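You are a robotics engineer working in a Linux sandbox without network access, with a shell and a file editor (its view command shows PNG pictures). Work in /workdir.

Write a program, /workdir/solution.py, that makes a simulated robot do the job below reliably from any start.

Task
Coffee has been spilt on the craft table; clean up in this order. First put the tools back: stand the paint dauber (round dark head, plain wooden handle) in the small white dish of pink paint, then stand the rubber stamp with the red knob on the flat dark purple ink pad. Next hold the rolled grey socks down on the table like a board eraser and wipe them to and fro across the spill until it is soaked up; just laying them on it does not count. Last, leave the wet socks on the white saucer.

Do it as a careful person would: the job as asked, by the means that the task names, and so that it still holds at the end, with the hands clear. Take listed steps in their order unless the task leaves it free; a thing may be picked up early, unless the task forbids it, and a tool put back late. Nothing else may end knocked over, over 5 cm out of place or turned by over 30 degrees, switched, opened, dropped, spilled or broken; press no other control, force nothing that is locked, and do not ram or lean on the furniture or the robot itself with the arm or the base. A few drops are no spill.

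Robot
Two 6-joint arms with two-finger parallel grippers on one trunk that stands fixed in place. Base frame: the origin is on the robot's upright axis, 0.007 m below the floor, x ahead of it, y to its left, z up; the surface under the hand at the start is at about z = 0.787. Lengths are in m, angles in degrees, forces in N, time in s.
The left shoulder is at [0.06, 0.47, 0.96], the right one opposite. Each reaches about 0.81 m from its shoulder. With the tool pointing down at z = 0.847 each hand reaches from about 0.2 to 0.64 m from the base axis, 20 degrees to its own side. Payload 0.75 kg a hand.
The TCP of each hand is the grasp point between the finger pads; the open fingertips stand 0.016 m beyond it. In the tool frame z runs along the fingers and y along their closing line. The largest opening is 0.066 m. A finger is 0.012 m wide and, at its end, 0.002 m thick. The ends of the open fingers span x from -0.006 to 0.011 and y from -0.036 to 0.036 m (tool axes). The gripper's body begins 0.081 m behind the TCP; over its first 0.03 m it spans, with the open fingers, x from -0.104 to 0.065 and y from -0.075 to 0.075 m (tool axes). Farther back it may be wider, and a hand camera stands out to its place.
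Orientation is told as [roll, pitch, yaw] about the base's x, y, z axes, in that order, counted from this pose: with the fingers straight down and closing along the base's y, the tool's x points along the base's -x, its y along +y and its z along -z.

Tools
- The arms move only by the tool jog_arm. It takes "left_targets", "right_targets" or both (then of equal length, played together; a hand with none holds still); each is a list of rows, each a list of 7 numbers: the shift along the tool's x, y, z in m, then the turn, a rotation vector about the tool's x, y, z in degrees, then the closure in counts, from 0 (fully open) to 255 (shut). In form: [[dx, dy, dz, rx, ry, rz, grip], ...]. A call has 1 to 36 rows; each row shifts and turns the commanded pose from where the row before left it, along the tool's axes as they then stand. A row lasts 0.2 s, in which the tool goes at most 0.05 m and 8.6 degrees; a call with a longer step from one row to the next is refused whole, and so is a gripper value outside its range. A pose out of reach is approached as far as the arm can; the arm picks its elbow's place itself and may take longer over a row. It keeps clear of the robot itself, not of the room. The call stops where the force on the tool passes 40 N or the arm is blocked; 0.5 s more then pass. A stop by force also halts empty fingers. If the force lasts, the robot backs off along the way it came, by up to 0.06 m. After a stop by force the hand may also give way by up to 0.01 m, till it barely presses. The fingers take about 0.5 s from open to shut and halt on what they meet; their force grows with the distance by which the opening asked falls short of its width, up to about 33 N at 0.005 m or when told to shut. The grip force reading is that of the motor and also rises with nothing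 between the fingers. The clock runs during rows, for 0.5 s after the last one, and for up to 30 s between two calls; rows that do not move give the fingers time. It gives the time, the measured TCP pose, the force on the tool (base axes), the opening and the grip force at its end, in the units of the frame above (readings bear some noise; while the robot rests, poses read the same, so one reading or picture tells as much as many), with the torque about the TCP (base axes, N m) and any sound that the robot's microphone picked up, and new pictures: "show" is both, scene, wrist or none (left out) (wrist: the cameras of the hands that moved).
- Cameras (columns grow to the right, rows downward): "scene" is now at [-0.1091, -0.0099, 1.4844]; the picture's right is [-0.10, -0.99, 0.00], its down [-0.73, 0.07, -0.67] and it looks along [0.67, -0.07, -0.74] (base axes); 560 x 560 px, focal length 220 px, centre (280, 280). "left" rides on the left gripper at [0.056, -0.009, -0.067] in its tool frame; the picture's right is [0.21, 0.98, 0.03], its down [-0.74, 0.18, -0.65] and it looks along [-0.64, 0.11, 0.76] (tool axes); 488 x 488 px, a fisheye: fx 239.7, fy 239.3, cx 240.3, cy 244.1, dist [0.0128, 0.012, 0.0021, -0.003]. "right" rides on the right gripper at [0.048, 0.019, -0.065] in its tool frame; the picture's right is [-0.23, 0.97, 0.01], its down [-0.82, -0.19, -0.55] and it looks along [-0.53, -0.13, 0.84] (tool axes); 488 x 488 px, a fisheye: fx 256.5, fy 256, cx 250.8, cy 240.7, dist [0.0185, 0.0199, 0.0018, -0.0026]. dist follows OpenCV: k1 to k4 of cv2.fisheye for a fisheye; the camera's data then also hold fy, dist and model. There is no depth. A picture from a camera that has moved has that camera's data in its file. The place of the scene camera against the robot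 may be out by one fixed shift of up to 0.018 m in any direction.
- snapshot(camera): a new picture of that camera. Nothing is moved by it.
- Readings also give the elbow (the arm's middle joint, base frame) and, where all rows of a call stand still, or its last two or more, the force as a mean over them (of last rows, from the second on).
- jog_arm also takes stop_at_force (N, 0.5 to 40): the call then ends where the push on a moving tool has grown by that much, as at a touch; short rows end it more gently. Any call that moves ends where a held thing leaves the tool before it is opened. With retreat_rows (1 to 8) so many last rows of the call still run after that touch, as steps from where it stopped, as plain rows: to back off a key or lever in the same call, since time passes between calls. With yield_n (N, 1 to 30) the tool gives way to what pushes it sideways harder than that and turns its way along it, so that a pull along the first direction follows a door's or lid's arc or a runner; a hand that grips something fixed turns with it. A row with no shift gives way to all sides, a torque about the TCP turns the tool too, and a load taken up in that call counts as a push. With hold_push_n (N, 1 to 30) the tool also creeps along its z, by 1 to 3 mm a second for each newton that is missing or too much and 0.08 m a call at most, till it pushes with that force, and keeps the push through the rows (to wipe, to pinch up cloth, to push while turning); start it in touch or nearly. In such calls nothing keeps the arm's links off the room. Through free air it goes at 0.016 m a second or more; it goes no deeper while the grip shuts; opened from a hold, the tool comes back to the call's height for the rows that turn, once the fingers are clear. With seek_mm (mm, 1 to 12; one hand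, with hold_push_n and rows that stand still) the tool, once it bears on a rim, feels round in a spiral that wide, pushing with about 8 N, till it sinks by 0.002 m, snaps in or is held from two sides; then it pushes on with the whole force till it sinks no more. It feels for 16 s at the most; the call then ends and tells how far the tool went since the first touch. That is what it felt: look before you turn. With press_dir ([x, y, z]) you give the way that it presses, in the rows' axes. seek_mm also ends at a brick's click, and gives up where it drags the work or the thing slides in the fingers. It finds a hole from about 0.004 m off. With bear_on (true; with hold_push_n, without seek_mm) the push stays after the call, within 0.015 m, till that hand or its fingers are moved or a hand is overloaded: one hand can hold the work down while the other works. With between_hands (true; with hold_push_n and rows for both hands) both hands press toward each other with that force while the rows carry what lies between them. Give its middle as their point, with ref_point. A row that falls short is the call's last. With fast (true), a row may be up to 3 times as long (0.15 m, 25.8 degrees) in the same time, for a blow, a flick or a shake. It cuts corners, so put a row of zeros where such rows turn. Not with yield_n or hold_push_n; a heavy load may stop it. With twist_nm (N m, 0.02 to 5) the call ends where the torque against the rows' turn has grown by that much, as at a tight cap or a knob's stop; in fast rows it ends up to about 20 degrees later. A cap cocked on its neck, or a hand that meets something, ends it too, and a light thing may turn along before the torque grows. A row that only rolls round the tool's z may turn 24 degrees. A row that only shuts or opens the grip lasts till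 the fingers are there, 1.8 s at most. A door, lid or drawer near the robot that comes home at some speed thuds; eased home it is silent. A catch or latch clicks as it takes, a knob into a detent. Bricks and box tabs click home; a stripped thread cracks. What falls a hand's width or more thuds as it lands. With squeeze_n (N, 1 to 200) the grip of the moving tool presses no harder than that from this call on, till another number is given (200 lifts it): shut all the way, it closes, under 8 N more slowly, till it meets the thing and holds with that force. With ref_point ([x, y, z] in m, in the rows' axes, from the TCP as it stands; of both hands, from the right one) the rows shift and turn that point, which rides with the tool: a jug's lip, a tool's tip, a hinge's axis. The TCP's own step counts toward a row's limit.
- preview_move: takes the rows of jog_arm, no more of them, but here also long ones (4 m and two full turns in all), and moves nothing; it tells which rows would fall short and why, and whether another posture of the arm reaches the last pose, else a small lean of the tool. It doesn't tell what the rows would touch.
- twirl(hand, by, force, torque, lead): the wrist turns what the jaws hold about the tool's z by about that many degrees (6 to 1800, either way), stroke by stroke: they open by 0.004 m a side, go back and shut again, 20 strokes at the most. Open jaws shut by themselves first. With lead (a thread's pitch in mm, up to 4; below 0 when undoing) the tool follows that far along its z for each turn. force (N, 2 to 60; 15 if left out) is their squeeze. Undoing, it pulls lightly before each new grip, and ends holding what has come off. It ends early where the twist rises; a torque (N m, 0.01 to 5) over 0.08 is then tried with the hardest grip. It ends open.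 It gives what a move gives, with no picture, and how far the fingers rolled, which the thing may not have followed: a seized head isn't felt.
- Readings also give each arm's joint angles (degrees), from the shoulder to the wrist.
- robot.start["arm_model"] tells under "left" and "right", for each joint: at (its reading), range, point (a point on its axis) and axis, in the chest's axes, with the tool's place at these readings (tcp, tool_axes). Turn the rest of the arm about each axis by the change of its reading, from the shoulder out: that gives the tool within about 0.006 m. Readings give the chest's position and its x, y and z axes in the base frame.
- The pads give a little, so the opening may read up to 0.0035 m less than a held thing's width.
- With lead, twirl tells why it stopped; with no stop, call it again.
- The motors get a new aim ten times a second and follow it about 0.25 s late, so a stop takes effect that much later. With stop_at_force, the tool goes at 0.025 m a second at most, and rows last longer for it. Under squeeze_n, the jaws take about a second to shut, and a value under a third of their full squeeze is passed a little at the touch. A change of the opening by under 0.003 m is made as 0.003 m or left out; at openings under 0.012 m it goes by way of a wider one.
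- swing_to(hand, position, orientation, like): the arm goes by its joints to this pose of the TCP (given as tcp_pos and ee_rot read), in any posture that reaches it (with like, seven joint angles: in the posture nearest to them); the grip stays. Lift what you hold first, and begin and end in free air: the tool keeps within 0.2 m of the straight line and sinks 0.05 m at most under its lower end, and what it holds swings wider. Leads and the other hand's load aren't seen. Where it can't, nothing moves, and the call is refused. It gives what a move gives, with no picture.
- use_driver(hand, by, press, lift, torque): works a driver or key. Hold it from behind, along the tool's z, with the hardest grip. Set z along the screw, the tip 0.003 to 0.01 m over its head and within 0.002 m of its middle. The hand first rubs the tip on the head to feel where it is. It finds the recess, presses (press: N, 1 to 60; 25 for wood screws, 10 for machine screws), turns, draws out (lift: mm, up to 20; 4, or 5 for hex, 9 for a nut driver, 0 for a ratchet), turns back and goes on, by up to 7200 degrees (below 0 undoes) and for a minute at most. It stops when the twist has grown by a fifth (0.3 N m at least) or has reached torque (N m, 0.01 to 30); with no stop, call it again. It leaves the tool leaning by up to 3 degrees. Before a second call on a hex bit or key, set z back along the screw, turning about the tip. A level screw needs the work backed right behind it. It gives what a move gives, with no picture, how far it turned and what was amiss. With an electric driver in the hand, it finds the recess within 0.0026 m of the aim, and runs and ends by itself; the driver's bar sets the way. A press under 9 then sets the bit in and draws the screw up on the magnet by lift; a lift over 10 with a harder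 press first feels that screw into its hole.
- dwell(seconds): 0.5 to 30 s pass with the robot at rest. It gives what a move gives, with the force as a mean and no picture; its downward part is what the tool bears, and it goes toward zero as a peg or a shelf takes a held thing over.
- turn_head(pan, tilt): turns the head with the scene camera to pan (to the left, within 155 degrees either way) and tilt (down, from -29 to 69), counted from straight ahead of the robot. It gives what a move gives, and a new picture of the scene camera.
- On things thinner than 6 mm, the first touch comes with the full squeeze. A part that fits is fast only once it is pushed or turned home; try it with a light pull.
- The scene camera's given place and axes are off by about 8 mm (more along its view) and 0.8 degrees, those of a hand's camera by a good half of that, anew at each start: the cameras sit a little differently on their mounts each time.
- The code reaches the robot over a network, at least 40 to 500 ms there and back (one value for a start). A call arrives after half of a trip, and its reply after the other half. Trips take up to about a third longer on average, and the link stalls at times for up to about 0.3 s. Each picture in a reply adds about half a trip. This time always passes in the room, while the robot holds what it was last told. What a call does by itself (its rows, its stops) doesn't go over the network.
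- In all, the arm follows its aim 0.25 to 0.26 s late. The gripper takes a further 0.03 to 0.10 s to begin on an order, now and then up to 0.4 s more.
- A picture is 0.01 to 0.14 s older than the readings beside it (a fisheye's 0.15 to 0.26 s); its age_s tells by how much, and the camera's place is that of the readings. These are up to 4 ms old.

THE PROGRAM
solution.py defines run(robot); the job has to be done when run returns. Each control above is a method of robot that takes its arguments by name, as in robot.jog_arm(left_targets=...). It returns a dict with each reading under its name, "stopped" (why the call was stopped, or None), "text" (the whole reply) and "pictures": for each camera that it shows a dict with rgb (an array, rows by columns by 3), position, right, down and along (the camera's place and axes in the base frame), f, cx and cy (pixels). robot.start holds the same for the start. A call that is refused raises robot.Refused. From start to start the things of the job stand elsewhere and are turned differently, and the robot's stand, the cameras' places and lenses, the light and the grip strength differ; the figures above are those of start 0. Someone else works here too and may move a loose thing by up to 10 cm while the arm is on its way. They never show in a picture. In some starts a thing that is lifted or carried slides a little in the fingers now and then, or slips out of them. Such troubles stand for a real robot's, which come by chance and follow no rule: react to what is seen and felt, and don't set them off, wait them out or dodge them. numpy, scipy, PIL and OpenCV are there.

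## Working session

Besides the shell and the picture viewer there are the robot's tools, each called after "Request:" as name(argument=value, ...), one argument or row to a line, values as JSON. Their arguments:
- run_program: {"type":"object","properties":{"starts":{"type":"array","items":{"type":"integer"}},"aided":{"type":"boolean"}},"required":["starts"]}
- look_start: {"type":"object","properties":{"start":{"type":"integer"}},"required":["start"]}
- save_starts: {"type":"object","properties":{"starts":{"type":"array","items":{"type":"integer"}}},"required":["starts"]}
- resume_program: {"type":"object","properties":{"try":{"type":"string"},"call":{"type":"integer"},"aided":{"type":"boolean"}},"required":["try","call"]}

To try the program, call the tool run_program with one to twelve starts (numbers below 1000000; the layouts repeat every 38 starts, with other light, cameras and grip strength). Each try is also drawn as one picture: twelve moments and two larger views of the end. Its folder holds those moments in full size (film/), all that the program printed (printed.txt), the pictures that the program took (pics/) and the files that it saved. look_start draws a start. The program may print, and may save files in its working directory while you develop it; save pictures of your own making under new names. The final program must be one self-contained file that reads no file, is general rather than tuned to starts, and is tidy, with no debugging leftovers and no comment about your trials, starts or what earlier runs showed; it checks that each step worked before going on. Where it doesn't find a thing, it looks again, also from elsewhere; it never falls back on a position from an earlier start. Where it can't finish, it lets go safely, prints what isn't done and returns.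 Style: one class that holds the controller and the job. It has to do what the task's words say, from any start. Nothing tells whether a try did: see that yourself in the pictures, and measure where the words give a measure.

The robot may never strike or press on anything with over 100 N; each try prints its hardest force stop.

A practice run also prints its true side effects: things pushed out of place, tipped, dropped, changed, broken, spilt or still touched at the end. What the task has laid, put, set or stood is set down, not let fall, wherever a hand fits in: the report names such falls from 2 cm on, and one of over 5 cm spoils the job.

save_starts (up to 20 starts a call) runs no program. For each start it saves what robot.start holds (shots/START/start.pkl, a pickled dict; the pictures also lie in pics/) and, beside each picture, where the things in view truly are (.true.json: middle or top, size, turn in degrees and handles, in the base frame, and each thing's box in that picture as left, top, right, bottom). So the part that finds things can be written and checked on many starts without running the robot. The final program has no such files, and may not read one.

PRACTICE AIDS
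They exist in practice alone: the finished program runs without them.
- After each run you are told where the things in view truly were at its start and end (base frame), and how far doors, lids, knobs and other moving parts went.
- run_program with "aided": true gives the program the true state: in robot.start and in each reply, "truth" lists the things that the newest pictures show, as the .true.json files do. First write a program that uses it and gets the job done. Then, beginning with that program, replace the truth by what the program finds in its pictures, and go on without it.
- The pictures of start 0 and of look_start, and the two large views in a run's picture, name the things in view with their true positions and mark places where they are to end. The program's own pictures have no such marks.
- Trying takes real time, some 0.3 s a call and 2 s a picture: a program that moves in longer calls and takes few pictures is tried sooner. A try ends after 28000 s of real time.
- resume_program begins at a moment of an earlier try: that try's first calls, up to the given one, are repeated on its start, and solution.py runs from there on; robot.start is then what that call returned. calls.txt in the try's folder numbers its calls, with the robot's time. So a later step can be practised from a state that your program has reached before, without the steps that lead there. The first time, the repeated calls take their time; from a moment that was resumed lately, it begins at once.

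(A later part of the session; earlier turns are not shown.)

Request:
run_program(
  starts=[26,27,28,29,30,31,32,33,34,35,36,37],
  aided=false,
)

```text
start 26: the program ran to its end; ended at 274 s after 114 calls; force stops 0; side effects: none; picture: runs/024_start26/film.png
truly, at the start (base frame, m): paint dauber middle [0.438, -0.196, 0.829], turned -149.0 degrees; dish of pink paint middle [0.463, -0.016, 0.799], turned -2.0 degrees; rubber stamp middle [0.566, -0.23, 0.823], turned -160.0 degrees; ink pad middle [0.458, 0.12, 0.795], turned 68.0 degrees; rolled socks middle [0.32, -0.291, 0.812], turned -143.0 degrees; saucer middle [0.316, 0.134, 0.796], turned 0.0 degrees; ticket in a laminating pouch middle [0.54, 0.125, 0.787], turned 168.0 degrees; label maker clear button middle [0.547, -0.344, 0.826], slid to -0.0 (shut 0.0, open 0.003); label maker print button middle [0.504, -0.412, 0.826], slid to -0.0 (shut 0.0, open 0.003); label maker x key middle [0.575, -0.344, 0.826], slid to -0.0 (shut 0.0, open 0.003); label maker c key middle [0.565, -0.359, 0.826], slid to -0.0 (shut 0.0, open 0.003); label maker z key middle [0.584, -0.328, 0.826], slid to -0.0 (shut 0.0, open 0.003); label maker v key middle [0.556, -0.374, 0.826], slid to -0.0 (shut 0.0, open 0.003); label maker b key middle [0.546, -0.389, 0.826], slid to -0.0 (shut 0.0, open 0.003); label maker n key middle [0.537, -0.405, 0.826], slid to -0.0 (shut 0.0, open 0.003); label maker m key middle [0.527, -0.42, 0.826], slid to -0.0 (shut 0.0, open 0.003)
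truly, at the end (base frame, m): paint dauber middle [0.465, -0.016, 0.835], turned -135.0 degrees; dish of pink paint middle [0.463, -0.016, 0.799], turned -2.0 degrees; rubber stamp middle [0.463, 0.122, 0.838], turned -85.0 degrees; ink pad middle [0.458, 0.121, 0.795], turned 68.0 degrees; rolled socks middle [0.315, 0.133, 0.824], turned -24.0 degrees; saucer middle [0.315, 0.133, 0.796], turned 1.0 degrees; label maker print button middle [0.504, -0.412, 0.826], slid to -0.0 (shut 0.0, open 0.003); label maker l key middle [0.531, -0.454, 0.826], slid to -0.0 (shut 0.0, open 0.003); plywood door sign middle [0.4, 0.608, 0.793], turned -93.0 degrees; label maker m key middle [0.527, -0.42, 0.826], slid to -0.0 (shut 0.0, open 0.003); label maker k key middle [0.54, -0.439, 0.826], slid to -0.0 (shut 0.0, open 0.003); label maker p key middle [0.544, -0.473, 0.826], slid to -0.0 (shut 0.0, open 0.003); label maker n key middle [0.537, -0.405, 0.826], slid to -0.0 (shut 0.0, open 0.003); label maker o key middle [0.553, -0.458, 0.826], slid to -0.0 (shut 0.0, open 0.003); label maker j key middle [0.55, -0.423, 0.826], slid to -0.0 (shut 0.0, open 0.003); label maker b key middle [0.546, -0.389, 0.826], slid to -0.0 (shut 0.0, open 0.003)
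truly, parts that move: label maker clear button slides from 0 (shut) to 3 (open) mm: -0 at the start, -0 to -0 on the way, -0 at the end; label maker print button slides from 0 (shut) to 3 (open) mm: -0 at the start, -0 to -0 on the way, -0 at the end; label maker x key slides from 0 (shut) to 3 (open) mm: -0 at the start, -0 to -0 on the way, -0 at the end; label maker c key slides from 0 (shut) to 3 (open) mm: -0 at the start, -0 to -0 on the way, -0 at the end; label maker z key slides from 0 (shut) to 3 (open) mm: -0 at the start, -0 to -0 on the way, -0 at the end; label maker v key slides from 0 (shut) to 3 (open) mm: -0 at the start, -0 to -0 on the way, -0 at the end; label maker b key slides from 0 (shut) to 3 (open) mm: -0 at the start, -0 to -0 on the way, -0 at the end; label maker n key slides from 0 (shut) to 3 (open) mm: -0 at the start, -0 to -0 on the way, -0 at the end
Done.

start 27: the program ran to its end; ended at 356 s after 166 calls; force stops 0; side effects: none; picture: runs/024_start27/film.png
truly, at the start (base frame, m): paint dauber middle [0.614, 0.028, 0.829], turned -81.0 degrees; dish of pink paint middle [0.584, 0.149, 0.799], turned 58.0 degrees; rubber stamp middle [0.509, -0.098, 0.823], turned 66.0 degrees; ink pad middle [0.551, 0.322, 0.794], turned -109.0 degrees; rolled socks middle [0.379, -0.33, 0.812], turned 103.0 degrees; saucer middle [0.417, 0.323, 0.797], turned -84.0 degrees; label maker print button middle [0.574, -0.23, 0.826], slid to -0.0 (shut 0.0, open 0.003); label maker clear button middle [0.616, -0.161, 0.826], slid to -0.0 (shut 0.0, open 0.003); label maker m key middle [0.597, -0.238, 0.826], slid to -0.0 (shut 0.0, open 0.003); label maker n key middle [0.607, -0.223, 0.826], slid to -0.0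 (shut 0.0, open 0.003); label maker b key middle [0.616, -0.207, 0.826], slid to -0.0 (shut 0.0, open 0.003); label maker v key middle [0.626, -0.192, 0.826], slid to -0.0 (shut 0.0, open 0.003); label maker l key middle [0.601, -0.272, 0.826], slid to -0.0 (shut 0.0, open 0.003); label maker c key middle [0.635, -0.177, 0.826], slid to -0.0 (shut 0.0, open 0.003); label maker k key middle [0.61, -0.257, 0.826], slid to -0.0 (shut 0.0, open 0.003); label maker j key middle [0.62, -0.241, 0.826], slid to -0.0 (shut 0.0, open 0.003)
truly, at the end (base frame, m): paint dauber middle [0.582, 0.153, 0.835], turned -24.0 degrees; dish of pink paint middle [0.584, 0.149, 0.799], turned 58.0 degrees; rubber stamp middle [0.553, 0.322, 0.838], turned 121.0 degrees; ink pad middle [0.551, 0.322, 0.794], turned -109.0 degrees; rolled socks middle [0.416, 0.327, 0.824], turned -109.0 degrees; saucer middle [0.418, 0.323, 0.797], turned -85.0 degrees; gift card middle [0.366, -0.625, 0.787], turned -99.0 degrees; yarn ball middle [0.548, -0.525, 0.822], turned 19.0 degrees; knitting mill yarn guide middle [0.669, -0.653, 0.969], slid to 0.0 (shut 0.0, open 0.014); rubber stamp middle [0.515, -0.723, 0.823], turned -97.0 degrees; label maker p key middle [0.614, -0.291, 0.826], slid to -0.0 (shut 0.0, open 0.003); badge blank with its print middle [0.637, 0.507, 0.789], turned 177.0 degrees; gift card middle [0.347, -0.784, 0.787], turned -94.0 degrees; label maker o key middle [0.624, -0.275, 0.826], slid to -0.0 (shut 0.0, open 0.003); plywood door sign middle [0.523, 0.746, 0.793], turned -97.0 degrees; badge blank with its print middle [0.676, 0.404, 0.789], turned 69.0 degrees
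truly, parts that move: label maker print button slides from 0 (shut) to 3 (open) mm: -0 at the start, -0 to -0 on the way, -0 at the end; label maker clear button slides from 0 (shut) to 3 (open) mm: -0 at the start, -0 to -0 on the way, -0 at the end; label maker m key slides from 0 (shut) to 3 (open) mm: -0 at the start, -0 to -0 on the way, -0 at the end; label maker n key slides from 0 (shut) to 3 (open) mm: -0 at the start, -0 to -0 on the way, -0 at the end; label maker b key slides from 0 (shut) to 3 (open) mm: -0 at the start, -0 to -0 on the way, -0 at the end; label maker v key slides from 0 (shut) to 3 (open) mm: -0 at the start, -0 to -0 on the way, -0 at the end; label maker l key slides from 0 (shut) to 3 (open) mm: -0 at the start, -0 to -0 on the way, -0 at the end; label maker c key slides from 0 (shut) to 3 (open) mm: -0 at the start, -0 to -0 on the way, -0 at the end
Done.

start 28: the program ran to its end; ended at 358 s after 149 calls; force stops 0; side effects: none; picture: runs/024_start28/film.png
truly, at the start (base frame, m): paint dauber middle [0.57, -0.083, 0.826], turned 129.0 degrees; dish of pink paint middle [0.552, 0.058, 0.796], turned 9.0 degrees; rubber stamp middle [0.487, -0.187, 0.819], turned -70.0 degrees; ink pad middle [0.436, 0.147, 0.791], turned 90.0 degrees; rolled socks middle [0.423, -0.466, 0.808], turned -3.0 degrees; saucer middle [0.303, 0.193, 0.794], turned -164.0 degrees; ticket in a laminating pouch middle [0.553, 0.201, 0.784], turned -175.0 degrees; badge blank with its print middle [0.495, 0.335, 0.786], turned 159.0 degrees; label maker clear button middle [0.573, -0.306, 0.822], slid to -0.0 (shut 0.0, open 0.003); badge blank with its print middle [0.562, 0.384, 0.786], turned 153.0 degrees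; label maker print button middle [0.567, -0.386, 0.822], slid to -0.0 (shut 0.0, open 0.003)
truly, at the end (base frame, m): paint dauber middle [0.55, 0.063, 0.831], turned 171.0 degrees; dish of pink paint middle [0.552, 0.058, 0.796], turned 9.0 degrees; rubber stamp middle [0.44, 0.147, 0.834], turned -31.0 degrees; ink pad middle [0.436, 0.147, 0.791], turned 90.0 degrees; rolled socks middle [0.301, 0.196, 0.818], turned 45.0 degrees; saucer middle [0.304, 0.193, 0.794], turned -165.0 degrees; plywood door sign middle [0.328, 0.612, 0.789], turned -85.0 degrees; coaster with a transfer middle [0.491, 0.587, 0.785], turned -82.0 degrees; badge blank with its print middle [0.495, 0.335, 0.786], turned 159.0 degrees; label maker print button middle [0.567, -0.386, 0.822], slid to -0.0 (shut 0.0, open 0.003); badge blank with its print middle [0.562, 0.384, 0.786], turned 153.0 degrees; label maker m key middle [0.592, -0.382, 0.822], slid to -0.0 (shut 0.0, open 0.003); badge blank with its print middle [0.58, 0.493, 0.786], turned 162.0 degrees; label maker n key middle [0.593, -0.364, 0.822], slid to -0.0 (shut 0.0, open 0.003); label maker l key middle [0.611, -0.411, 0.822], slid to -0.0 (shut 0.0, open 0.003); label maker b key middle [0.594, -0.346, 0.822], slid to -0.0 (shut 0.0, open 0.003)
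truly, parts that move: label maker clear button slides from 0 (shut) to 3 (open) mm: -0 at the start, -0 to -0 on the way, -0 at the end; label maker print button slides from 0 (shut) to 3 (open) mm: -0 at the start, -0 to -0 on the way, -0 at the end; heat press heat dial turns from 0 (shut) to 120 (open) degrees: 0 at the start, 0 to 0 on the way, 0 at the end; label maker z key slides from 0 (shut) to 3 (open) mm: -0 at the start, -0 to -0 on the way, -0 at the end; label maker a key slides from 0 (shut) to 3 (open) mm: -0 at the start, -0 to -0 on the way, -0 at the end; label maker q key slides from 0 (shut) to 3 (open) mm: -0 at the start, -0 to -0 on the way, -0 at the end; label maker x key slides from 0 (shut) to 3 (open) mm: -0 at the start, -0 to -0 on the way, -0 at the end; label maker s key slides from 0 (shut) to 3 (open) mm: -0 at the start, -0 to -0 on the way, -0 at the end
Done.

start 29: the program ran to its end; ended at 200 s after 86 calls; force stops 0; side effects: none; picture: runs/024_start29/film.png
truly, at the start (base frame, m): paint dauber middle [0.451, -0.243, 0.822], turned -22.0 degrees; dish of pink paint middle [0.492, -0.014, 0.792], turned -169.0 degrees; rubber stamp middle [0.54, -0.289, 0.815], turned 123.0 degrees; ink pad middle [0.428, 0.123, 0.787], turned -98.0 degrees; rolled socks middle [0.405, -0.439, 0.804], turned 164.0 degrees; saucer middle [0.295, 0.058, 0.79], turned -85.0 degrees; ticket in a laminating pouch middle [0.542, 0.138, 0.78], turned 179.0 degrees; badge blank with its print middle [0.517, 0.273, 0.782], turned 77.0 degrees; label maker clear button middle [0.497, -0.434, 0.818], slid to -0.0 (shut 0.0, open 0.003); label maker z key middle [0.521, -0.401, 0.818], slid to -0.0 (shut 0.0,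 open 0.003); label maker x key middle [0.521, -0.419, 0.818], slid to -0.0 (shut 0.0, open 0.003); label maker c key middle [0.521, -0.437, 0.818], slid to -0.0 (shut 0.0, open 0.003); label maker print button middle [0.499, -0.514, 0.818], slid to -0.0 (shut 0.0, open 0.003); badge blank with its print middle [0.605, 0.334, 0.782], turned -172.0 degrees; label maker power switch middle [0.61, -0.387, 0.821], slid to 0.0 (shut 0.0, open 0.014); label maker middle [0.591, -0.5, 0.797], turned -89.0 degrees
truly, at the end (base frame, m): paint dauber middle [0.486, -0.016, 0.827], turned -11.0 degrees; dish of pink paint middle [0.492, -0.014, 0.792], turned -169.0 degrees; rubber stamp middle [0.431, 0.122, 0.83], turned -154.0 degrees; ink pad middle [0.428, 0.122, 0.787], turned -98.0 degrees; rolled socks middle [0.3, 0.058, 0.814], turned 158.0 degrees; saucer middle [0.296, 0.059, 0.79], turned -84.0 degrees; plywood door sign middle [0.371, 0.563, 0.785], turned -92.0 degrees; label maker clear button middle [0.497, -0.434, 0.818], slid to -0.0 (shut 0.0, open 0.003); label maker print button middle [0.499, -0.514, 0.818], slid to -0.0 (shut 0.0, open 0.003); label maker b key middle [0.522, -0.473, 0.818], slid to -0.0 (shut 0.0, open 0.003); label maker v key middle [0.522, -0.455, 0.818], slid to -0.0 (shut 0.0, open 0.003); label maker n key middle [0.522, -0.491, 0.818], slid to -0.0 (shut 0.0, open 0.003); label maker c key middle [0.521, -0.437, 0.818], slid to -0.0 (shut 0.0, open 0.003); label maker m key middle [0.523, -0.509, 0.818], slid to -0.0 (shut 0.0, open 0.003); label maker x key middle [0.521, -0.419, 0.818], slid to -0.0 (shut 0.0, open 0.003); label maker z key middle [0.521, -0.401, 0.818], slid to -0.0 (shut 0.0, open 0.003)
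truly, parts that move: label maker clear button slides from 0 (shut) to 3 (open) mm: -0 at the start, -0 to -0 on the way, -0 at the end; label maker z key slides from 0 (shut) to 3 (open) mm: -0 at the start, -0 to -0 on the way, -0 at the end; label maker x key slides from 0 (shut) to 3 (open) mm: -0 at the start, -0 to -0 on the way, -0 at the end; label maker c key slides from 0 (shut) to 3 (open) mm: -0 at the start, -0 to -0 on the way, -0 at the end; label maker print button slides from 0 (shut) to 3 (open) mm: -0 at the start, -0 to -0 on the way, -0 at the end; label maker power switch slides from 0 (shut) to 14 (open) mm: 0 at the start, 0 to 0 on the way, 0 at the end; label maker a key slides from 0 (shut) to 3 (open) mm: -0 at the start, -0 to -0 on the way, -0 at the end; label maker q key slides from 0 (shut) to 3 (open) mm: -0 at the start, -0 to -0 on the way, -0 at the end
Done.

start 30: the program ran to its end; ended at 281 s after 125 calls; force stops 0; side effects: none; picture: runs/024_start30/film.png
truly, at the start (base frame, m): paint dauber middle [0.663, -0.122, 0.821], turned -9.0 degrees; dish of pink paint middle [0.603, -0.074, 0.791], turned 2.0 degrees; rubber stamp middle [0.614, -0.298, 0.814], turned -35.0 degrees; ink pad middle [0.49, -0.038, 0.786], turned 130.0 degrees; rolled socks middle [0.526, -0.343, 0.803], turned 115.0 degrees; saucer middle [0.366, 0.145, 0.788], turned -96.0 degrees; ticket in a laminating pouch middle [0.572, 0.098, 0.779], turned -155.0 degrees; badge blank with its print middle [0.544, 0.211, 0.781], turned 180.0 degrees; badge blank with its print middle [0.565, 0.298, 0.781], turned 102.0 degrees; label maker clear button middle [0.647, -0.43, 0.817], slid to -0.0 (shut 0.0, open 0.003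); badge blank with its print middle [0.547, 0.386, 0.781], turned -146.0 degrees; label maker print button middle [0.629, -0.508, 0.817], slid to -0.0 (shut 0.0, open 0.003)
truly, at the end (base frame, m): paint dauber middle [0.605, -0.072, 0.826], turned -2.0 degrees; dish of pink paint middle [0.603, -0.074, 0.791], turned 2.0 degrees; rubber stamp middle [0.494, -0.039, 0.829], turned -6.0 degrees; ink pad middle [0.492, -0.037, 0.786], turned 131.0 degrees; rolled socks middle [0.366, 0.153, 0.815], turned -93.0 degrees; saucer middle [0.366, 0.146, 0.788], turned -99.0 degrees; plywood door sign middle [0.366, 0.507, 0.784], turned -83.0 degrees; coaster with a transfer middle [0.53, 0.486, 0.78], turned -81.0 degrees; ticket in a laminating pouch middle [0.346, 0.681, 0.779], turned -83.0 degrees; coaster with a transfer middle [0.518, 0.591, 0.78], turned -87.0 degrees; badge blank with its print middle [0.547, 0.386, 0.781], turned -146.0 degrees; label maker print button middle [0.629, -0.508, 0.817], slid to -0.0 (shut 0.0, open 0.003); coaster with a transfer middle [0.505, 0.695, 0.78], turned -83.0 degrees; heat press heat dial middle [0.645, 0.555, 0.832], turned to 0.0 degrees (shut 0.0, open 120.0); label maker clear button middle [0.647, -0.43, 0.817], slid to -0.0 (shut 0.0, open 0.003); badge blank with its print middle [0.565, 0.298, 0.781], turned 102.0 degrees
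truly, parts that move: label maker clear button slides from 0 (shut) to 3 (open) mm: -0 at the start, -0 to -0 on the way, -0 at the end; label maker print button slides from 0 (shut) to 3 (open) mm: -0 at the start, -0 to -0 on the way, -0 at the end; label maker m key slides from 0 (shut) to 3 (open) mm: -0 at the start, -0 to -0 on the way, -0 at the end; heat press heat dial turns from 0 (shut) to 120 (open) degrees: 0 at the start, 0 to 0 on the way, 0 at the end; label maker z key slides from 0 (shut) to 3 (open) mm: -0 at the start, -0 to -0 on the way, -0 at the end; label maker a key slides from 0 (shut) to 3 (open) mm: -0 at the start, -0 to -0 on the way, -0 at the end; label maker x key slides from 0 (shut) to 3 (open) mm: -0 at the start, -0 to -0 on the way, -0 at the end; label maker q key slides from 0 (shut) to 3 (open) mm: -0 at the start, -0 to -0 on the way, -0 at the end
Done.

start 31: the program ran to its end; ended at 275 s after 132 calls; force stops 0; side effects: none; picture: runs/024_start31/film.png
truly, at the start (base frame, m): paint dauber middle [0.454, 0.019, 0.82], turned 80.0 degrees; dish of pink paint middle [0.597, 0.077, 0.79], turned -75.0 degrees; rubber stamp middle [0.59, -0.106, 0.813], turned 28.0 degrees; ink pad middle [0.497, 0.141, 0.785], turned 92.0 degrees; rolled socks middle [0.356, -0.215, 0.802], turned 135.0 degrees; saucer middle [0.347, 0.113, 0.787], turned 67.0 degrees; ticket in a laminating pouch middle [0.58, 0.185, 0.778], turned 178.0 degrees; label maker z key middle [0.538, -0.283, 0.816], slid to -0.0 (shut 0.0, open 0.003); label maker x key middle [0.537, -0.301, 0.816], slid to -0.0 (shut 0.0, open 0.003); label maker a key middle [0.56, -0.276, 0.816], slid to -0.0 (shut 0.0, open 0.003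); badge blank with its print middle [0.558, 0.404, 0.78], turned 156.0 degrees; label maker s key middle [0.558, -0.294, 0.816], slid to -0.0 (shut 0.0, open 0.003); label maker q key middle [0.582, -0.269, 0.816], slid to -0.0 (shut 0.0, open 0.003); badge blank with its print middle [0.648, 0.325, 0.78], turned 89.0 degrees; label maker d key middle [0.557, -0.312, 0.816], slid to -0.0 (shut 0.0, open 0.003); label maker w key middle [0.58, -0.287, 0.816], slid to -0.0 (shut 0.0, open 0.003)
truly, at the end (base frame, m): paint dauber middle [0.594, 0.076, 0.826], turned 92.0 degrees; dish of pink paint middle [0.597, 0.077, 0.79], turned -75.0 degrees; rubber stamp middle [0.498, 0.137, 0.829], turned -6.0 degrees; ink pad middle [0.497, 0.141, 0.785], turned 92.0 degrees; rolled socks middle [0.347, 0.109, 0.814], turned -154.0 degrees; saucer middle [0.348, 0.111, 0.787], turned 67.0 degrees; label maker print button middle [0.504, -0.393, 0.816], slid to -0.0 (shut 0.0, open 0.003); plywood door sign middle [0.408, 0.621, 0.783], turned -92.0 degrees; label maker m key middle [0.528, -0.39, 0.816], slid to -0.0 (shut 0.0, open 0.003); label maker l key middle [0.546, -0.419, 0.816], slid to -0.0 (shut 0.0, open 0.003); label maker n key middle [0.53, -0.372, 0.816], slid to -0.0 (shut 0.0, open 0.003); label maker k key middle [0.548, -0.401, 0.816], slid to -0.0 (shut 0.0, open 0.003); label maker b key middle [0.532, -0.355, 0.816], slid to -0.0 (shut 0.0, open 0.003); label maker j key middle [0.55, -0.383, 0.816], slid to -0.0 (shut 0.0, open 0.003); label maker p key middle [0.566, -0.43, 0.816], slid to -0.0 (shut 0.0, open 0.003); label maker h key middle [0.552, -0.366, 0.816], slid to -0.0 (shut 0.0, open 0.003)
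truly, parts that move: label maker z key slides from 0 (shut) to 3 (open) mm: -0 at the start, -0 to -0 on the way, -0 at the end; label maker x key slides from 0 (shut) to 3 (open) mm: -0 at the start, -0 to -0 on the way, -0 at the end; label maker a key slides from 0 (shut) to 3 (open) mm: -0 at the start, -0 to -0 on the way, -0 at the end; label maker s key slides from 0 (shut) to 3 (open) mm: -0 at the start, -0 to -0 on the way, -0 at the end; label maker q key slides from 0 (shut) to 3 (open) mm: -0 at the start, -0 to -0 on the way, -0 at the end; label maker d key slides from 0 (shut) to 3 (open) mm: -0 at the start, -0 to -0 on the way, -0 at the end; label maker w key slides from 0 (shut) to 3 (open) mm: -0 at the start, -0 to -0 on the way, -0 at the end; label maker t key slides from 0 (shut) to 3 (open) mm: -0 at the start, -0 to -0 on the way, -0 at the end
Done.

start 32: the program ran to its end; ended at 351 s after 176 calls; force stops 0; side effects: none; picture: runs/024_start32/film.png
truly, at the start (base frame, m): paint dauber middle [0.499, -0.23, 0.817], turned -104.0 degrees; dish of pink paint middle [0.485, -0.143, 0.787], turned -50.0 degrees; rubber stamp middle [0.435, -0.285, 0.811], turned -121.0 degrees; ink pad middle [0.423, 0.053, 0.782], turned -86.0 degrees; rolled socks middle [0.349, -0.272, 0.8], turned -121.0 degrees; saucer middle [0.399, 0.259, 0.785], turned -180.0 degrees; label maker clear button middle [0.493, -0.378, 0.814], slid to -0.0 (shut 0.0, open 0.003); label maker x key middle [0.521, -0.377, 0.814], slid to -0.0 (shut 0.0, open 0.003); label maker z key middle [0.53, -0.361, 0.814], slid to -0.0 (shut 0.0, open 0.003); label maker c key middle [0.512, -0.392, 0.814], slid to -0.0 (shut 0.0, open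 0.003); label maker v key middle [0.504, -0.408, 0.814], slid to -0.0 (shut 0.0, open 0.003); label maker print button middle [0.454, -0.448, 0.814], slid to -0.0 (shut 0.0, open 0.003); label maker b key middle [0.495, -0.424, 0.814], slid to -0.0 (shut 0.0, open 0.003); label maker s key middle [0.544, -0.379, 0.814], slid to -0.0 (shut 0.0, open 0.003); label maker d key middle [0.535, -0.395, 0.814], slid to -0.0 (shut 0.0, open 0.003); label maker a key middle [0.553, -0.363, 0.814], slid to -0.0 (shut 0.0, open 0.003)
truly, at the end (base frame, m): paint dauber middle [0.486, -0.146, 0.823], turned -106.0 degrees; dish of pink paint middle [0.485, -0.143, 0.787], turned -50.0 degrees; rubber stamp middle [0.432, 0.057, 0.826], turned -47.0 degrees; ink pad middle [0.423, 0.053, 0.782], turned -87.0 degrees; rolled socks middle [0.403, 0.265, 0.81], turned 65.0 degrees; saucer middle [0.4, 0.259, 0.785], turned 179.0 degrees; label maker print button middle [0.454, -0.448, 0.814], slid to -0.0 (shut 0.0, open 0.003); label maker m key middle [0.478, -0.456, 0.814], slid to -0.0 (shut 0.0, open 0.003); label maker l key middle [0.483, -0.489, 0.814], slid to -0.0 (shut 0.0, open 0.003); label maker n key middle [0.486, -0.44, 0.814], slid to -0.0 (shut 0.0, open 0.003); plywood door sign middle [0.378, 0.579, 0.781], turned -93.0 degrees; label maker k key middle [0.492, -0.474, 0.814], slid to -0.0 (shut 0.0, open 0.003); label maker j key middle [0.5, -0.458, 0.814], slid to -0.0 (shut 0.0, open 0.003); label maker b key middle [0.495, -0.424, 0.814], slid to -0.0 (shut 0.0, open 0.003); label maker p key middle [0.497, -0.507, 0.814], slid to -0.0 (shut 0.0, open 0.003); label maker o key middle [0.506, -0.492, 0.814], slid to -0.0 (shut 0.0, open 0.003)
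truly, parts that move: label maker clear button slides from 0 (shut) to 3 (open) mm: -0 at the start, -0 to -0 on the way, -0 at the end; label maker x key slides from 0 (shut) to 3 (open) mm: -0 at the start, -0 to -0 on the way, -0 at the end; label maker z key slides from 0 (shut) to 3 (open) mm: -0 at the start, -0 to -0 on the way, -0 at the end; label maker c key slides from 0 (shut) to 3 (open) mm: -0 at the start, -0 to -0 on the way, -0 at the end; label maker v key slides from 0 (shut) to 3 (open) mm: -0 at the start, -0 to -0 on the way, -0 at the end; label maker print button slides from 0 (shut) to 3 (open) mm: -0 at the start, -0 to -0 on the way, -0 at the end; label maker b key slides from 0 (shut) to 3 (open) mm: -0 at the start, -0 to -0 on the way, -0 at the end; label maker s key slides from 0 (shut) to 3 (open) mm: -0 at the start, -0 to -0 on the way, -0 at the end
Done.

start 33: the program ran to its end; ended at 304 s after 133 calls; force stops 0; side effects: none; picture: runs/024_start33/film.png
truly, at the start (base frame, m): paint dauber middle [0.483, -0.09, 0.824], turned 13.0 degrees; dish of pink paint middle [0.555, 0.026, 0.794], turned 115.0 degrees; rubber stamp middle [0.535, -0.079, 0.817], turned -72.0 degrees; ink pad middle [0.481, 0.137, 0.789], turned 77.0 degrees; rolled socks middle [0.361, -0.216, 0.806], turned -43.0 degrees; saucer middle [0.348, 0.153, 0.792], turned 18.0 degrees; label maker q key middle [0.495, -0.333, 0.82], slid to -0.0 (shut 0.0, open 0.003); label maker a key middle [0.479, -0.35, 0.82], slid to -0.0 (shut 0.0, open 0.003); label maker z key middle [0.464, -0.366, 0.82], slid to -0.0 (shut 0.0, open 0.003); label maker w key middle [0.502, -0.35, 0.82], slid to -0.0 (shut 0.0, open 0.003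); label maker power switch middle [0.54, -0.32, 0.823], slid to 0.0 (shut 0.0, open 0.014); label maker s key middle [0.487, -0.366, 0.82], slid to -0.0 (shut 0.0, open 0.003); label maker x key middle [0.471, -0.383, 0.82], slid to -0.0 (shut 0.0, open 0.003); label maker e key middle [0.509, -0.366, 0.82], slid to -0.0 (shut 0.0, open 0.003); label maker d key middle [0.494, -0.383, 0.82], slid to -0.0 (shut 0.0, open 0.003); label maker c key middle [0.478, -0.399, 0.82], slid to -0.0 (shut 0.0, open 0.003)
truly, at the end (base frame, m): paint dauber middle [0.549, 0.024, 0.829], turned 44.0 degrees; dish of pink paint middle [0.555, 0.026, 0.794], turned 115.0 degrees; rubber stamp middle [0.488, 0.136, 0.833], turned -38.0 degrees; ink pad middle [0.481, 0.137, 0.79], turned 77.0 degrees; rolled socks middle [0.346, 0.159, 0.817], turned 51.0 degrees; saucer middle [0.348, 0.153, 0.792], turned 18.0 degrees; label maker print button middle [0.487, -0.48, 0.82], slid to -0.0 (shut 0.0, open 0.003); label maker v key middle [0.486, -0.416, 0.82], slid to -0.0 (shut 0.0, open 0.003); label maker b key middle [0.493, -0.432, 0.82], slid to -0.0 (shut 0.0, open 0.003); label maker n key middle [0.5, -0.449, 0.82], slid to -0.0 (shut 0.0, open 0.003); label maker m key middle [0.507, -0.465, 0.82], slid to -0.0 (shut 0.0, open 0.003); label maker g key middle [0.508, -0.416, 0.82], slid to -0.0 (shut 0.0, open 0.003); label maker h key middle [0.516, -0.432, 0.82], slid to -0.0 (shut 0.0, open 0.003); label maker j key middle [0.523, -0.449, 0.82], slid to -0.0 (shut 0.0, open 0.003); label maker k key middle [0.53, -0.465, 0.82], slid to -0.0 (shut 0.0, open 0.003); plywood door sign middle [0.412, 0.619, 0.787], turned -93.0 degrees
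truly, parts that move: label maker q key slides from 0 (shut) to 3 (open) mm: -0 at the start, -0 to -0 on the way, -0 at the end; label maker a key slides from 0 (shut) to 3 (open) mm: -0 at the start, -0 to -0 on the way, -0 at the end; label maker z key slides from 0 (shut) to 3 (open) mm: -0 at the start, -0 to -0 on the way, -0 at the end; label maker w key slides from 0 (shut) to 3 (open) mm: -0 at the start, -0 to -0 on the way, -0 at the end; label maker power switch slides from 0 (shut) to 14 (open) mm: 0 at the start, 0 to 0 on the way, 0 at the end; label maker s key slides from 0 (shut) to 3 (open) mm: -0 at the start, -0 to -0 on the way, -0 at the end; label maker x key slides from 0 (shut) to 3 (open) mm: -0 at the start, -0 to -0 on the way, -0 at the end; label maker e key slides from 0 (shut) to 3 (open) mm: -0 at the start, -0 to -0 on the way, -0 at the end
Done.

start 34: the program ran to its end; ended at 325 s after 154 calls; force stops 0; side effects: none; picture: runs/024_start34/film.png
truly, at the start (base frame, m): paint dauber middle [0.478, -0.139, 0.823], turned 1.0 degrees; dish of pink paint middle [0.606, 0.088, 0.793], turned -7.0 degrees; rubber stamp middle [0.474, -0.047, 0.817], turned -121.0 degrees; ink pad middle [0.538, 0.259, 0.789], turned 96.0 degrees; rolled socks middle [0.388, -0.16, 0.806], turned -120.0 degrees; saucer middle [0.392, 0.234, 0.791], turned -8.0 degrees; gift card middle [0.357, -0.655, 0.781], turned -98.0 degrees; gift card middle [0.342, -0.814, 0.781], turned -93.0 degrees; rubber stamp middle [0.509, -0.749, 0.817], turned -95.0 degrees; yarn ball middle [0.504, -0.575, 0.816], turned -5.0 degrees; knitting mill yarn guide middle [0.661, -0.675, 0.963], slid to 0.0 (shut 0.0, open 0.014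); craft table top right drawer middle [0.562, -0.719, 0.642], slid to 0.0 (shut 0.0, open 0.518); knitting mill needle ring middle [0.795, -0.695, 0.956], turned to -0.0 degrees (shut 0.0, open 360.0)
truly, at the end (base frame, m): paint dauber middle [0.606, 0.094, 0.828], turned 80.0 degrees; dish of pink paint middle [0.606, 0.088, 0.793], turned -7.0 degrees; rubber stamp middle [0.546, 0.265, 0.833], turned -47.0 degrees; ink pad middle [0.539, 0.259, 0.789], turned 96.0 degrees; rolled socks middle [0.398, 0.235, 0.817], turned 61.0 degrees; saucer middle [0.394, 0.233, 0.791], turned -9.0 degrees; yarn ball middle [0.504, -0.575, 0.816], turned -5.0 degrees; gift card middle [0.357, -0.655, 0.781], turned -98.0 degrees; label maker print button middle [0.556, -0.256, 0.819], slid to -0.0 (shut 0.0, open 0.003); plywood door sign middle [0.483, 0.72, 0.787], turned -95.0 degrees; knitting mill yarn guide middle [0.661, -0.675, 0.963], slid to 0.0 (shut 0.0, open 0.014); badge blank with its print middle [0.632, 0.381, 0.783], turned 135.0 degrees; rubber stamp middle [0.509, -0.749, 0.817], turned -95.0 degrees; ticket in a laminating pouch middle [0.59, 0.25, 0.781], turned 167.0 degrees; badge blank with its print middle [0.661, 0.562, 0.783], turned 171.0 degrees; gift card middle [0.342, -0.814, 0.781], turned -93.0 degrees
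truly, parts that move: knitting mill yarn guide slides from 0 (shut) to 14 (open) mm: 0 at the start, 0 to 0 on the way, 0 at the end; craft table top right drawer slides from 0 (shut) to 518 (open) mm: 0 at the start, 0 to 0 on the way, 0 at the end; knitting mill needle ring turns from 0 (shut) to 360 (open) degrees: -0 at the start, -0 to -0 on the way, -0 at the end; label maker print button slides from 0 (shut) to 3 (open) mm: -0 at the start, -0 to -0 on the way, -0 at the end; label maker n key slides from 0 (shut) to 3 (open) mm: -0 at the start, -0 to -0 on the way, -0 at the end; label maker b key slides from 0 (shut) to 3 (open) mm: -0 at the start, -0 to -0 on the way, -0 at the end; label maker m key slides from 0 (shut) to 3 (open) mm: -0 at the start, -0 to -0 on the way, -0 at the end; label maker v key slides from 0 (shut) to 3 (open) mm: -0 at the start, -0 to -0 on the way, -0 at the end
Done.

start 35: the program ran to its end; ended at 340 s after 136 calls; force stops 6, the hardest at 40 N; side effects: none; picture: runs/024_start35/film.png
truly, at the start (base frame, m): paint dauber middle [0.469, -0.11, 0.829], turned 109.0 degrees; dish of pink paint middle [0.556, 0.012, 0.799], turned -172.0 degrees; rubber stamp middle [0.509, -0.229, 0.823], turned -50.0 degrees; ink pad middle [0.472, 0.131, 0.795], turned 89.0 degrees; rolled socks middle [0.402, -0.207, 0.812], turned 17.0 degrees; saucer middle [0.32, 0.116, 0.797], turned -84.0 degrees; label maker z key middle [0.545, -0.375, 0.825], slid to -0.0 (shut 0.0, open 0.003); label maker a key middle [0.563, -0.362, 0.825], slid to -0.0 (shut 0.0, open 0.003); label maker x key middle [0.549, -0.393, 0.825], slid to -0.0 (shut 0.0, open 0.003); label maker clear button middle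 [0.529, -0.413, 0.825], slid to -0.0 (shut 0.0, open 0.003); label maker s key middle [0.567, -0.38, 0.825], slid to -0.0 (shut 0.0, open 0.003); label maker w key middle [0.586, -0.366, 0.825], slid to -0.0 (shut 0.0, open 0.003); label maker c key middle [0.553, -0.411, 0.825], slid to -0.0 (shut 0.0, open 0.003); label maker d key middle [0.571, -0.397, 0.825], slid to -0.0 (shut 0.0, open 0.003); ticket in a laminating pouch middle [0.558, 0.182, 0.787], turned -180.0 degrees; label maker v key middle [0.557, -0.428, 0.825], slid to -0.0 (shut 0.0, open 0.003)
truly, at the end (base frame, m): paint dauber middle [0.561, 0.015, 0.834], turned 150.0 degrees; dish of pink paint middle [0.556, 0.012, 0.799], turned -172.0 degrees; rubber stamp middle [0.479, 0.132, 0.838], turned 4.0 degrees; ink pad middle [0.471, 0.132, 0.795], turned 89.0 degrees; rolled socks middle [0.324, 0.12, 0.822], turned -28.0 degrees; saucer middle [0.321, 0.116, 0.797], turned -82.0 degrees; plywood door sign middle [0.373, 0.612, 0.793], turned -90.0 degrees; label maker clear button middle [0.529, -0.413, 0.825], slid to -0.0 (shut 0.0, open 0.003); label maker print button middle [0.546, -0.491, 0.825], slid to -0.0 (shut 0.0, open 0.003); label maker v key middle [0.557, -0.428, 0.825], slid to -0.0 (shut 0.0, open 0.003); label maker c key middle [0.553, -0.411, 0.825], slid to -0.0 (shut 0.0, open 0.003); label maker b key middle [0.561, -0.446, 0.825], slid to -0.0 (shut 0.0, open 0.003); label maker x key middle [0.549, -0.393, 0.825], slid to -0.0 (shut 0.0, open 0.003); label maker n key middle [0.565, -0.463, 0.825], slid to -0.0 (shut 0.0, open 0.003); label maker z key middle [0.545, -0.375, 0.825], slid to -0.0 (shut 0.0, open 0.003); label maker m key middle [0.569, -0.481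, 0.825], slid to -0.0 (shut 0.0, open 0.003)
truly, parts that move: label maker z key slides from 0 (shut) to 3 (open) mm: -0 at the start, -0 to -0 on the way, -0 at the end; label maker a key slides from 0 (shut) to 3 (open) mm: -0 at the start, -0 to -0 on the way, -0 at the end; label maker x key slides from 0 (shut) to 3 (open) mm: -0 at the start, -0 to -0 on the way, -0 at the end; label maker clear button slides from 0 (shut) to 3 (open) mm: -0 at the start, -0 to -0 on the way, -0 at the end; label maker s key slides from 0 (shut) to 3 (open) mm: -0 at the start, -0 to -0 on the way, -0 at the end; label maker w key slides from 0 (shut) to 3 (open) mm: -0 at the start, -0 to -0 on the way, -0 at the end; label maker c key slides from 0 (shut) to 3 (open) mm: -0 at the start, -0 to -0 on the way, -0 at the end; label maker d key slides from 0 (shut) to 3 (open) mm: -0 at the start, -0 to -0 on the way, -0 at the end
dauber: stopped in row 4 (left hand): the force on the tool passed its limit at 40 N (the readings are from after the stop); the commanded pose is now the measured one
dauber: stopped in row 3 (left hand): the force on the tool passed its limit at 40 N (the readings are from after the stop); the commanded pose is now the measured one
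dauber: stopped in row 4 (left hand): the force on the tool passed its limit at 40 N (the readings are from after the stop); the commanded pose is now the measured one
socks: stopped in row 6 (right hand): the force on the tool passed its limit at 40 N (the readings are from after the stop); the commanded pose is now the measured one
socks: stopped in row 5 (right hand): the force on the tool passed its limit at 40 N (the readings are from after the stop); the commanded pose is now the measured one
socks: stopped in row 5 (right hand): the force on the tool passed its limit at 40 N (the readings are from after the stop); the commanded pose is now the measured one
Done.

start 36: the program ran to its end; ended at 262 s after 121 calls; force stops 0; side effects: none; picture: runs/024_start36/film.png
truly, at the start (base frame, m): paint dauber middle [0.462, -0.278, 0.825], turned 18.0 degrees; dish of pink paint middle [0.536, -0.053, 0.795], turned 13.0 degrees; rubber stamp middle [0.536, -0.275, 0.819], turned -105.0 degrees; ink pad middle [0.454, 0.076, 0.79], turned 95.0 degrees; rolled socks middle [0.267, -0.469, 0.808], turned -87.0 degrees; saucer middle [0.315, 0.126, 0.793], turned 149.0 degrees; label maker clear button middle [0.453, -0.422, 0.822], slid to -0.0 (shut 0.0, open 0.003); label maker z key middle [0.475, -0.388, 0.822], slid to -0.0 (shut 0.0, open 0.003); label maker x key middle [0.476, -0.406, 0.822], slid to -0.0 (shut 0.0, open 0.003); ticket in a laminating pouch middle [0.557, 0.096, 0.783], turned 177.0 degrees; label maker c key middle [0.477, -0.424, 0.822], slid to -0.0 (shut 0.0, open 0.003); label maker a key middle [0.495, -0.377, 0.822], slid to -0.0 (shut 0.0, open 0.003); label maker s key middle [0.496, -0.395,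 0.822], slid to -0.0 (shut 0.0, open 0.003); label maker v key middle [0.479, -0.442, 0.822], slid to -0.0 (shut 0.0, open 0.003); label maker d key middle [0.498, -0.413, 0.822], slid to -0.0 (shut 0.0, open 0.003); label maker q key middle [0.515, -0.366, 0.822], slid to -0.0 (shut 0.0, open 0.003)
truly, at the end (base frame, m): paint dauber middle [0.538, -0.055, 0.83], turned 44.0 degrees; dish of pink paint middle [0.536, -0.053, 0.795], turned 13.0 degrees; rubber stamp middle [0.461, 0.078, 0.834], turned -40.0 degrees; ink pad middle [0.454, 0.076, 0.79], turned 95.0 degrees; rolled socks middle [0.315, 0.126, 0.814], turned 34.0 degrees; saucer middle [0.315, 0.126, 0.793], turned 149.0 degrees; label maker clear button middle [0.453, -0.422, 0.822], slid to -0.0 (shut 0.0, open 0.003); label maker print button middle [0.459, -0.502, 0.822], slid to -0.0 (shut 0.0, open 0.003); plywood door sign middle [0.398, 0.536, 0.789], turned -93.0 degrees; label maker b key middle [0.48, -0.459, 0.822], slid to -0.0 (shut 0.0, open 0.003); label maker v key middle [0.479, -0.442, 0.822], slid to -0.0 (shut 0.0, open 0.003); label maker n key middle [0.482, -0.477, 0.822], slid to -0.0 (shut 0.0, open 0.003); label maker c key middle [0.477, -0.424, 0.822], slid to -0.0 (shut 0.0, open 0.003); label maker m key middle [0.483, -0.495, 0.822], slid to -0.0 (shut 0.0, open 0.003); label maker x key middle [0.476, -0.406, 0.822], slid to -0.0 (shut 0.0, open 0.003); label maker z key middle [0.475, -0.388, 0.822], slid to -0.0 (shut 0.0, open 0.003)
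truly, parts that move: label maker clear button slides from 0 (shut) to 3 (open) mm: -0 at the start, -0 to -0 on the way, -0 at the end; label maker z key slides from 0 (shut) to 3 (open) mm: -0 at the start, -0 to -0 on the way, -0 at the end; label maker x key slides from 0 (shut) to 3 (open) mm: -0 at the start, -0 to -0 on the way, -0 at the end; label maker c key slides from 0 (shut) to 3 (open) mm: -0 at the start, -0 to -0 on the way, -0 at the end; label maker a key slides from 0 (shut) to 3 (open) mm: -0 at the start, -0 to -0 on the way, -0 at the end; label maker s key slides from 0 (shut) to 3 (open) mm: -0 at the start, -0 to -0 on the way, -0 at the end; label maker v key slides from 0 (shut) to 3 (open) mm: -0 at the start, -0 to -0 on the way, -0 at the end; label maker d key slides from 0 (shut) to 3 (open) mm: -0 at the start, -0 to -0 on the way, -0 at the end
dauber: it slipped out of the fingers
Done.

start 37: the program ran to its end; ended at 260 s after 128 calls; force stops 0; side effects: none; picture: runs/024_start37/film.png
truly, at the start (base frame, m): paint dauber middle [0.499, -0.132, 0.814], turned -90.0 degrees; dish of pink paint middle [0.54, -0.059, 0.784], turned 152.0 degrees; rubber stamp middle [0.505, -0.243, 0.808], turned 175.0 degrees; ink pad middle [0.479, 0.127, 0.779], turned 99.0 degrees; rolled socks middle [0.472, -0.384, 0.797], turned -74.0 degrees; saucer middle [0.351, 0.071, 0.781], turned -2.0 degrees; label maker z key middle [0.58, -0.368, 0.81], slid to -0.0 (shut 0.0, open 0.003); label maker clear button middle [0.569, -0.407, 0.81], slid to -0.0 (shut 0.0, open 0.003); label maker a key middle [0.597, -0.352, 0.81], slid to -0.0 (shut 0.0, open 0.003); label maker x key middle [0.587, -0.385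, 0.81], slid to -0.0 (shut 0.0, open 0.003); label maker s key middle [0.603, -0.369, 0.81], slid to -0.0 (shut 0.0, open 0.003); label maker q key middle [0.614, -0.337, 0.81], slid to -0.0 (shut 0.0, open 0.003); label maker c key middle [0.593, -0.402, 0.81], slid to -0.0 (shut 0.0, open 0.003); label maker w key middle [0.62, -0.354, 0.81], slid to -0.0 (shut 0.0, open 0.003); label maker d key middle [0.609, -0.386, 0.81], slid to -0.0 (shut 0.0, open 0.003); label maker v key middle [0.599, -0.419, 0.81], slid to -0.0 (shut 0.0, open 0.003)
truly, at the end (base frame, m): paint dauber middle [0.543, -0.062, 0.82], turned -86.0 degrees; dish of pink paint middle [0.54, -0.059, 0.784], turned 152.0 degrees; rubber stamp middle [0.486, 0.132, 0.823], turned -104.0 degrees; ink pad middle [0.479, 0.127, 0.779], turned 99.0 degrees; rolled socks middle [0.358, 0.077, 0.809], turned -30.0 degrees; saucer middle [0.353, 0.075, 0.781], turned -2.0 degrees; plywood door sign middle [0.377, 0.615, 0.778], turned -87.0 degrees; label maker clear button middle [0.569, -0.407, 0.81], slid to -0.0 (shut 0.0, open 0.003); badge blank with its print middle [0.552, 0.478, 0.774], turned 123.0 degrees; label maker print button middle [0.596, -0.482, 0.81], slid to -0.0 (shut 0.0, open 0.003); coaster with a transfer middle [0.538, 0.582, 0.774], turned -85.0 degrees; label maker z key middle [0.58, -0.368, 0.81], slid to -0.0 (shut 0.0, open 0.003); label maker x key middle [0.587, -0.385, 0.81], slid to -0.0 (shut 0.0, open 0.003); label maker c key middle [0.593, -0.402, 0.81], slid to -0.0 (shut 0.0, open 0.003); label maker v key middle [0.599, -0.419, 0.81], slid to -0.0 (shut 0.0, open 0.003); label maker b key middle [0.605, -0.436, 0.81], slid to -0.0 (shut 0.0, open 0.003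)
truly, parts that move: label maker z key slides from 0 (shut) to 3 (open) mm: -0 at the start, -0 to -0 on the way, -0 at the end; label maker clear button slides from 0 (shut) to 3 (open) mm: -0 at the start, -0 to -0 on the way, -0 at the end; label maker a key slides from 0 (shut) to 3 (open) mm: -0 at the start, -0 to -0 on the way, -0 at the end; label maker x key slides from 0 (shut) to 3 (open) mm: -0 at the start, -0 to -0 on the way, -0 at the end; label maker s key slides from 0 (shut) to 3 (open) mm: -0 at the start, -0 to -0 on the way, -0 at the end; label maker q key slides from 0 (shut) to 3 (open) mm: -0 at the start, -0 to -0 on the way, -0 at the end; label maker c key slides from 0 (shut) to 3 (open) mm: -0 at the start, -0 to -0 on the way, -0 at the end; label maker w key slides from 0 (shut) to 3 (open) mm: -0 at the start, -0 to -0 on the way, -0 at the end
Done.
```

```bash
cd /workdir && ls runs/024_start35 runs/024_start35/pics runs/024_start35/film | head -120; cat mont.py; cut -c1-220 runs/024_start35/calls.txt | head -150
```

```text
runs/024_start35:
calls.txt
film
film.png
pics
printed.txt
solution.py

runs/024_start35/film:
00_0s.png
01_23s.png
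02_56s.png
03_73s.png
04_90s.png
05_117s.png
06_150s.png
07_179s.png
08_212s.png
09_236s.png
10_310s.png
11_340s.png

runs/024_start35/pics:
000_left.json
000_left.png
000_right.json
000_right.png
000_scene.json
000_scene.png
004_scene.json
004_scene.png
005_right.json
005_right.png
005_scene.json
005_scene.png
008_left.json
008_left.png
008_scene.json
008_scene.png
009_left.json
009_left.png
010_left.json
010_left.png
012_left.json
012_left.png
015_left.json
015_left.png
016_left.json
016_left.png
016_scene.json
016_scene.png
021_scene.json
021_scene.png
022_left.json
022_left.png
022_scene.json
022_scene.png
037_left.json
037_left.png
041_scene.json
041_scene.png
042_right.json
042_right.png
042_scene.json
042_scene.png
043_right.json
043_right.png
044_right.json
044_right.png
047_right.json
047_right.png
048_right.json
048_right.png
048_scene.json
048_scene.png
063_right.json
063_right.png
066_scene.json
066_scene.png
067_left.json
067_left.png
067_scene.json
067_scene.png
068_left.json
068_left.png
069_left.json
069_left.png
070_left.json
070_left.png
071_left.json
071_left.png
074_left.json
074_left.png
076_left.json
076_left.png
076_scene.json
076_scene.png
090_left.json
090_left.png
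093_scene.json
093_scene.png
094_right.json
094_right.png
094_scene.json
094_scene.png
095_right.json
095_right.png
096_right.json
096_right.png
097_right.json
097_right.png
100_scene.json
100_scene.png
101_right.json
101_right.png
101_scene.json
101_scene.png
102_right.json
102_right.png
103_right.json
import cv2,numpy as np,sys
def mont(files,out,cols=4,sz=None,rot=False):
    ims=[]
    for f in files:
        im=cv2.imread(f) if isinstance(f,str) else f
        if rot: im=im[::-1,::-1].copy()
        if isinstance(sz,int): sz=(sz,sz)
        if sz: im=cv2.resize(im,sz,interpolation=cv2.INTER_AREA if im.shape[1]>sz[0] else cv2.INTER_CUBIC)
        ims.append(im)
    while len(ims)%cols: ims.append(np.zeros_like(ims[0]))
    cv2.imwrite(out,np.vstack([np.hstack(ims[i:i+cols]) for i in range(0,len(ims),cols)]))
if __name__=='__main__':
    mont([f'shots/{s}/pics/000_right.png' for s in range(12)],'v/r.png',rot=True)
    mont([f'shots/{s}/pics/000_left.png' for s in range(12)],'v/l.png',rot=True)
    mont([f'shots/{s}/pics/000_scene.png' for s in (0,3,7,10,15,19)],'v/s.png',cols=3)
1 3.7 s jog_arm
2 7.8 s jog_arm
3 8.0 s snapshot
4 17.6 s jog_arm
5 22.9 s jog_arm
6 29.1 s jog_arm
7 32.4 s jog_arm
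8 34.7 s jog_arm
9 36.4 s jog_arm
10 41.7 s jog_arm
11 43.9 s jog_arm
12 45.8 s jog_arm
13 47.3 s jog_arm
14 48.9 s jog_arm
15 55.5 s jog_arm
16 55.7 s snapshot
17 61.8 s jog_arm
18 64.2 s jog_arm
19 65.3 s jog_arm
20 66.4 s jog_arm
21 67.5 s jog_arm
22 68.6 s jog_arm
23 69.7 s jog_arm
24 70.8 s jog_arm
25 72.0 s jog_arm
26 73.1 s jog_arm
27 74.2 s jog_arm
28 75.1 s jog_arm
29 76.8 s jog_arm
30 79.6 s jog_arm
31 84.8 s jog_arm
32 85.1 s snapshot
33 90.0 s jog_arm
34 92.5 s jog_arm
35 94.9 s jog_arm
36 97.0 s jog_arm
37 99.1 s jog_arm
38 103.7 s jog_arm
39 105.6 s jog_arm
40 106.7 s jog_arm
41 107.8 s jog_arm
42 108.9 s jog_arm
43 110.0 s jog_arm
44 111.2 s jog_arm
45 112.3 s jog_arm
46 113.4 s jog_arm
47 114.5 s jog_arm
48 115.6 s jog_arm
49 116.5 s jog_arm
50 118.0 s jog_arm
51 120.6 s jog_arm
52 125.2 s jog_arm
53 125.4 s snapshot
54 132.2 s jog_arm
55 134.7 s jog_arm
56 136.4 s jog_arm
57 138.8 s jog_arm
58 140.5 s jog_arm
59 142.4 s jog_arm
60 144.7 s jog_arm
61 146.3 s jog_arm
62 150.2 s jog_arm
63 152.3 s jog_arm
64 153.4 s jog_arm
65 154.5 s jog_arm
66 155.6 s jog_arm
67 156.8 s jog_arm
68 157.9 s jog_arm
69 159.0 s jog_arm
70 160.1 s jog_arm
71 161.2 s jog_arm
72 162.3 s jog_arm
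73 163.2 s jog_arm
74 164.8 s jog_arm
75 167.5 s jog_arm
76 171.6 s jog_arm
77 171.8 s snapshot
78 178.6 s jog_arm
79 181.4 s jog_arm
80 183.7 s jog_arm
81 185.6 s jog_arm
82 191.9 s jog_arm
83 192.1 s snapshot
84 198.7 s jog_arm
85 201.3 s jog_arm
86 203.6 s jog_arm
87 205.4 s jog_arm
88 211.6 s jog_arm
89 211.8 s snapshot
90 218.6 s jog_arm
91 221.2 s jog_arm
92 223.0 s jog_arm
93 229.4 s jog_arm
94 229.6 s snapshot
95 236.4 s jog_arm
96 239.2 s jog_arm
97 240.9 s jog_arm
98 243.3 s jog_arm
99 245.0 s jog_arm
100 247.0 s jog_arm
101 252.9 s jog_arm
102 254.6 s jog_arm
103 255.7 s jog_arm
104 256.8 s jog_arm
105 257.9 s jog_arm
106 259.1 s jog_arm
107 260.2 s jog_arm
108 261.3 s jog_arm
109 262.4 s jog_arm
110 263.5 s jog_arm
111 264.6 s jog_arm
112 270.2 s jog_arm
113 276.3 s jog_arm
114 281.8 s jog_arm
115 287.4 s jog_arm
116 292.8 s jog_arm
117 298.1 s jog_arm
118 303.4 s jog_arm
119 305.0 s jog_arm
120 309.9 s jog_arm
121 310.1 s snapshot
122 318.3 s jog_arm
123 319.7 s jog_arm
124 320.8 s jog_arm
125 321.9 s jog_arm
126 323.1 s jog_arm
127 324.2 s jog_arm
128 325.3 s jog_arm
129 326.4 s jog_arm
130 327.5 s jog_arm
131 328.6 s jog_arm
132 329.6 s jog_arm
133 331.1 s jog_arm
134 333.8 s jog_arm
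135 339.6 s jog_arm
136 339.8 s snapshot
```

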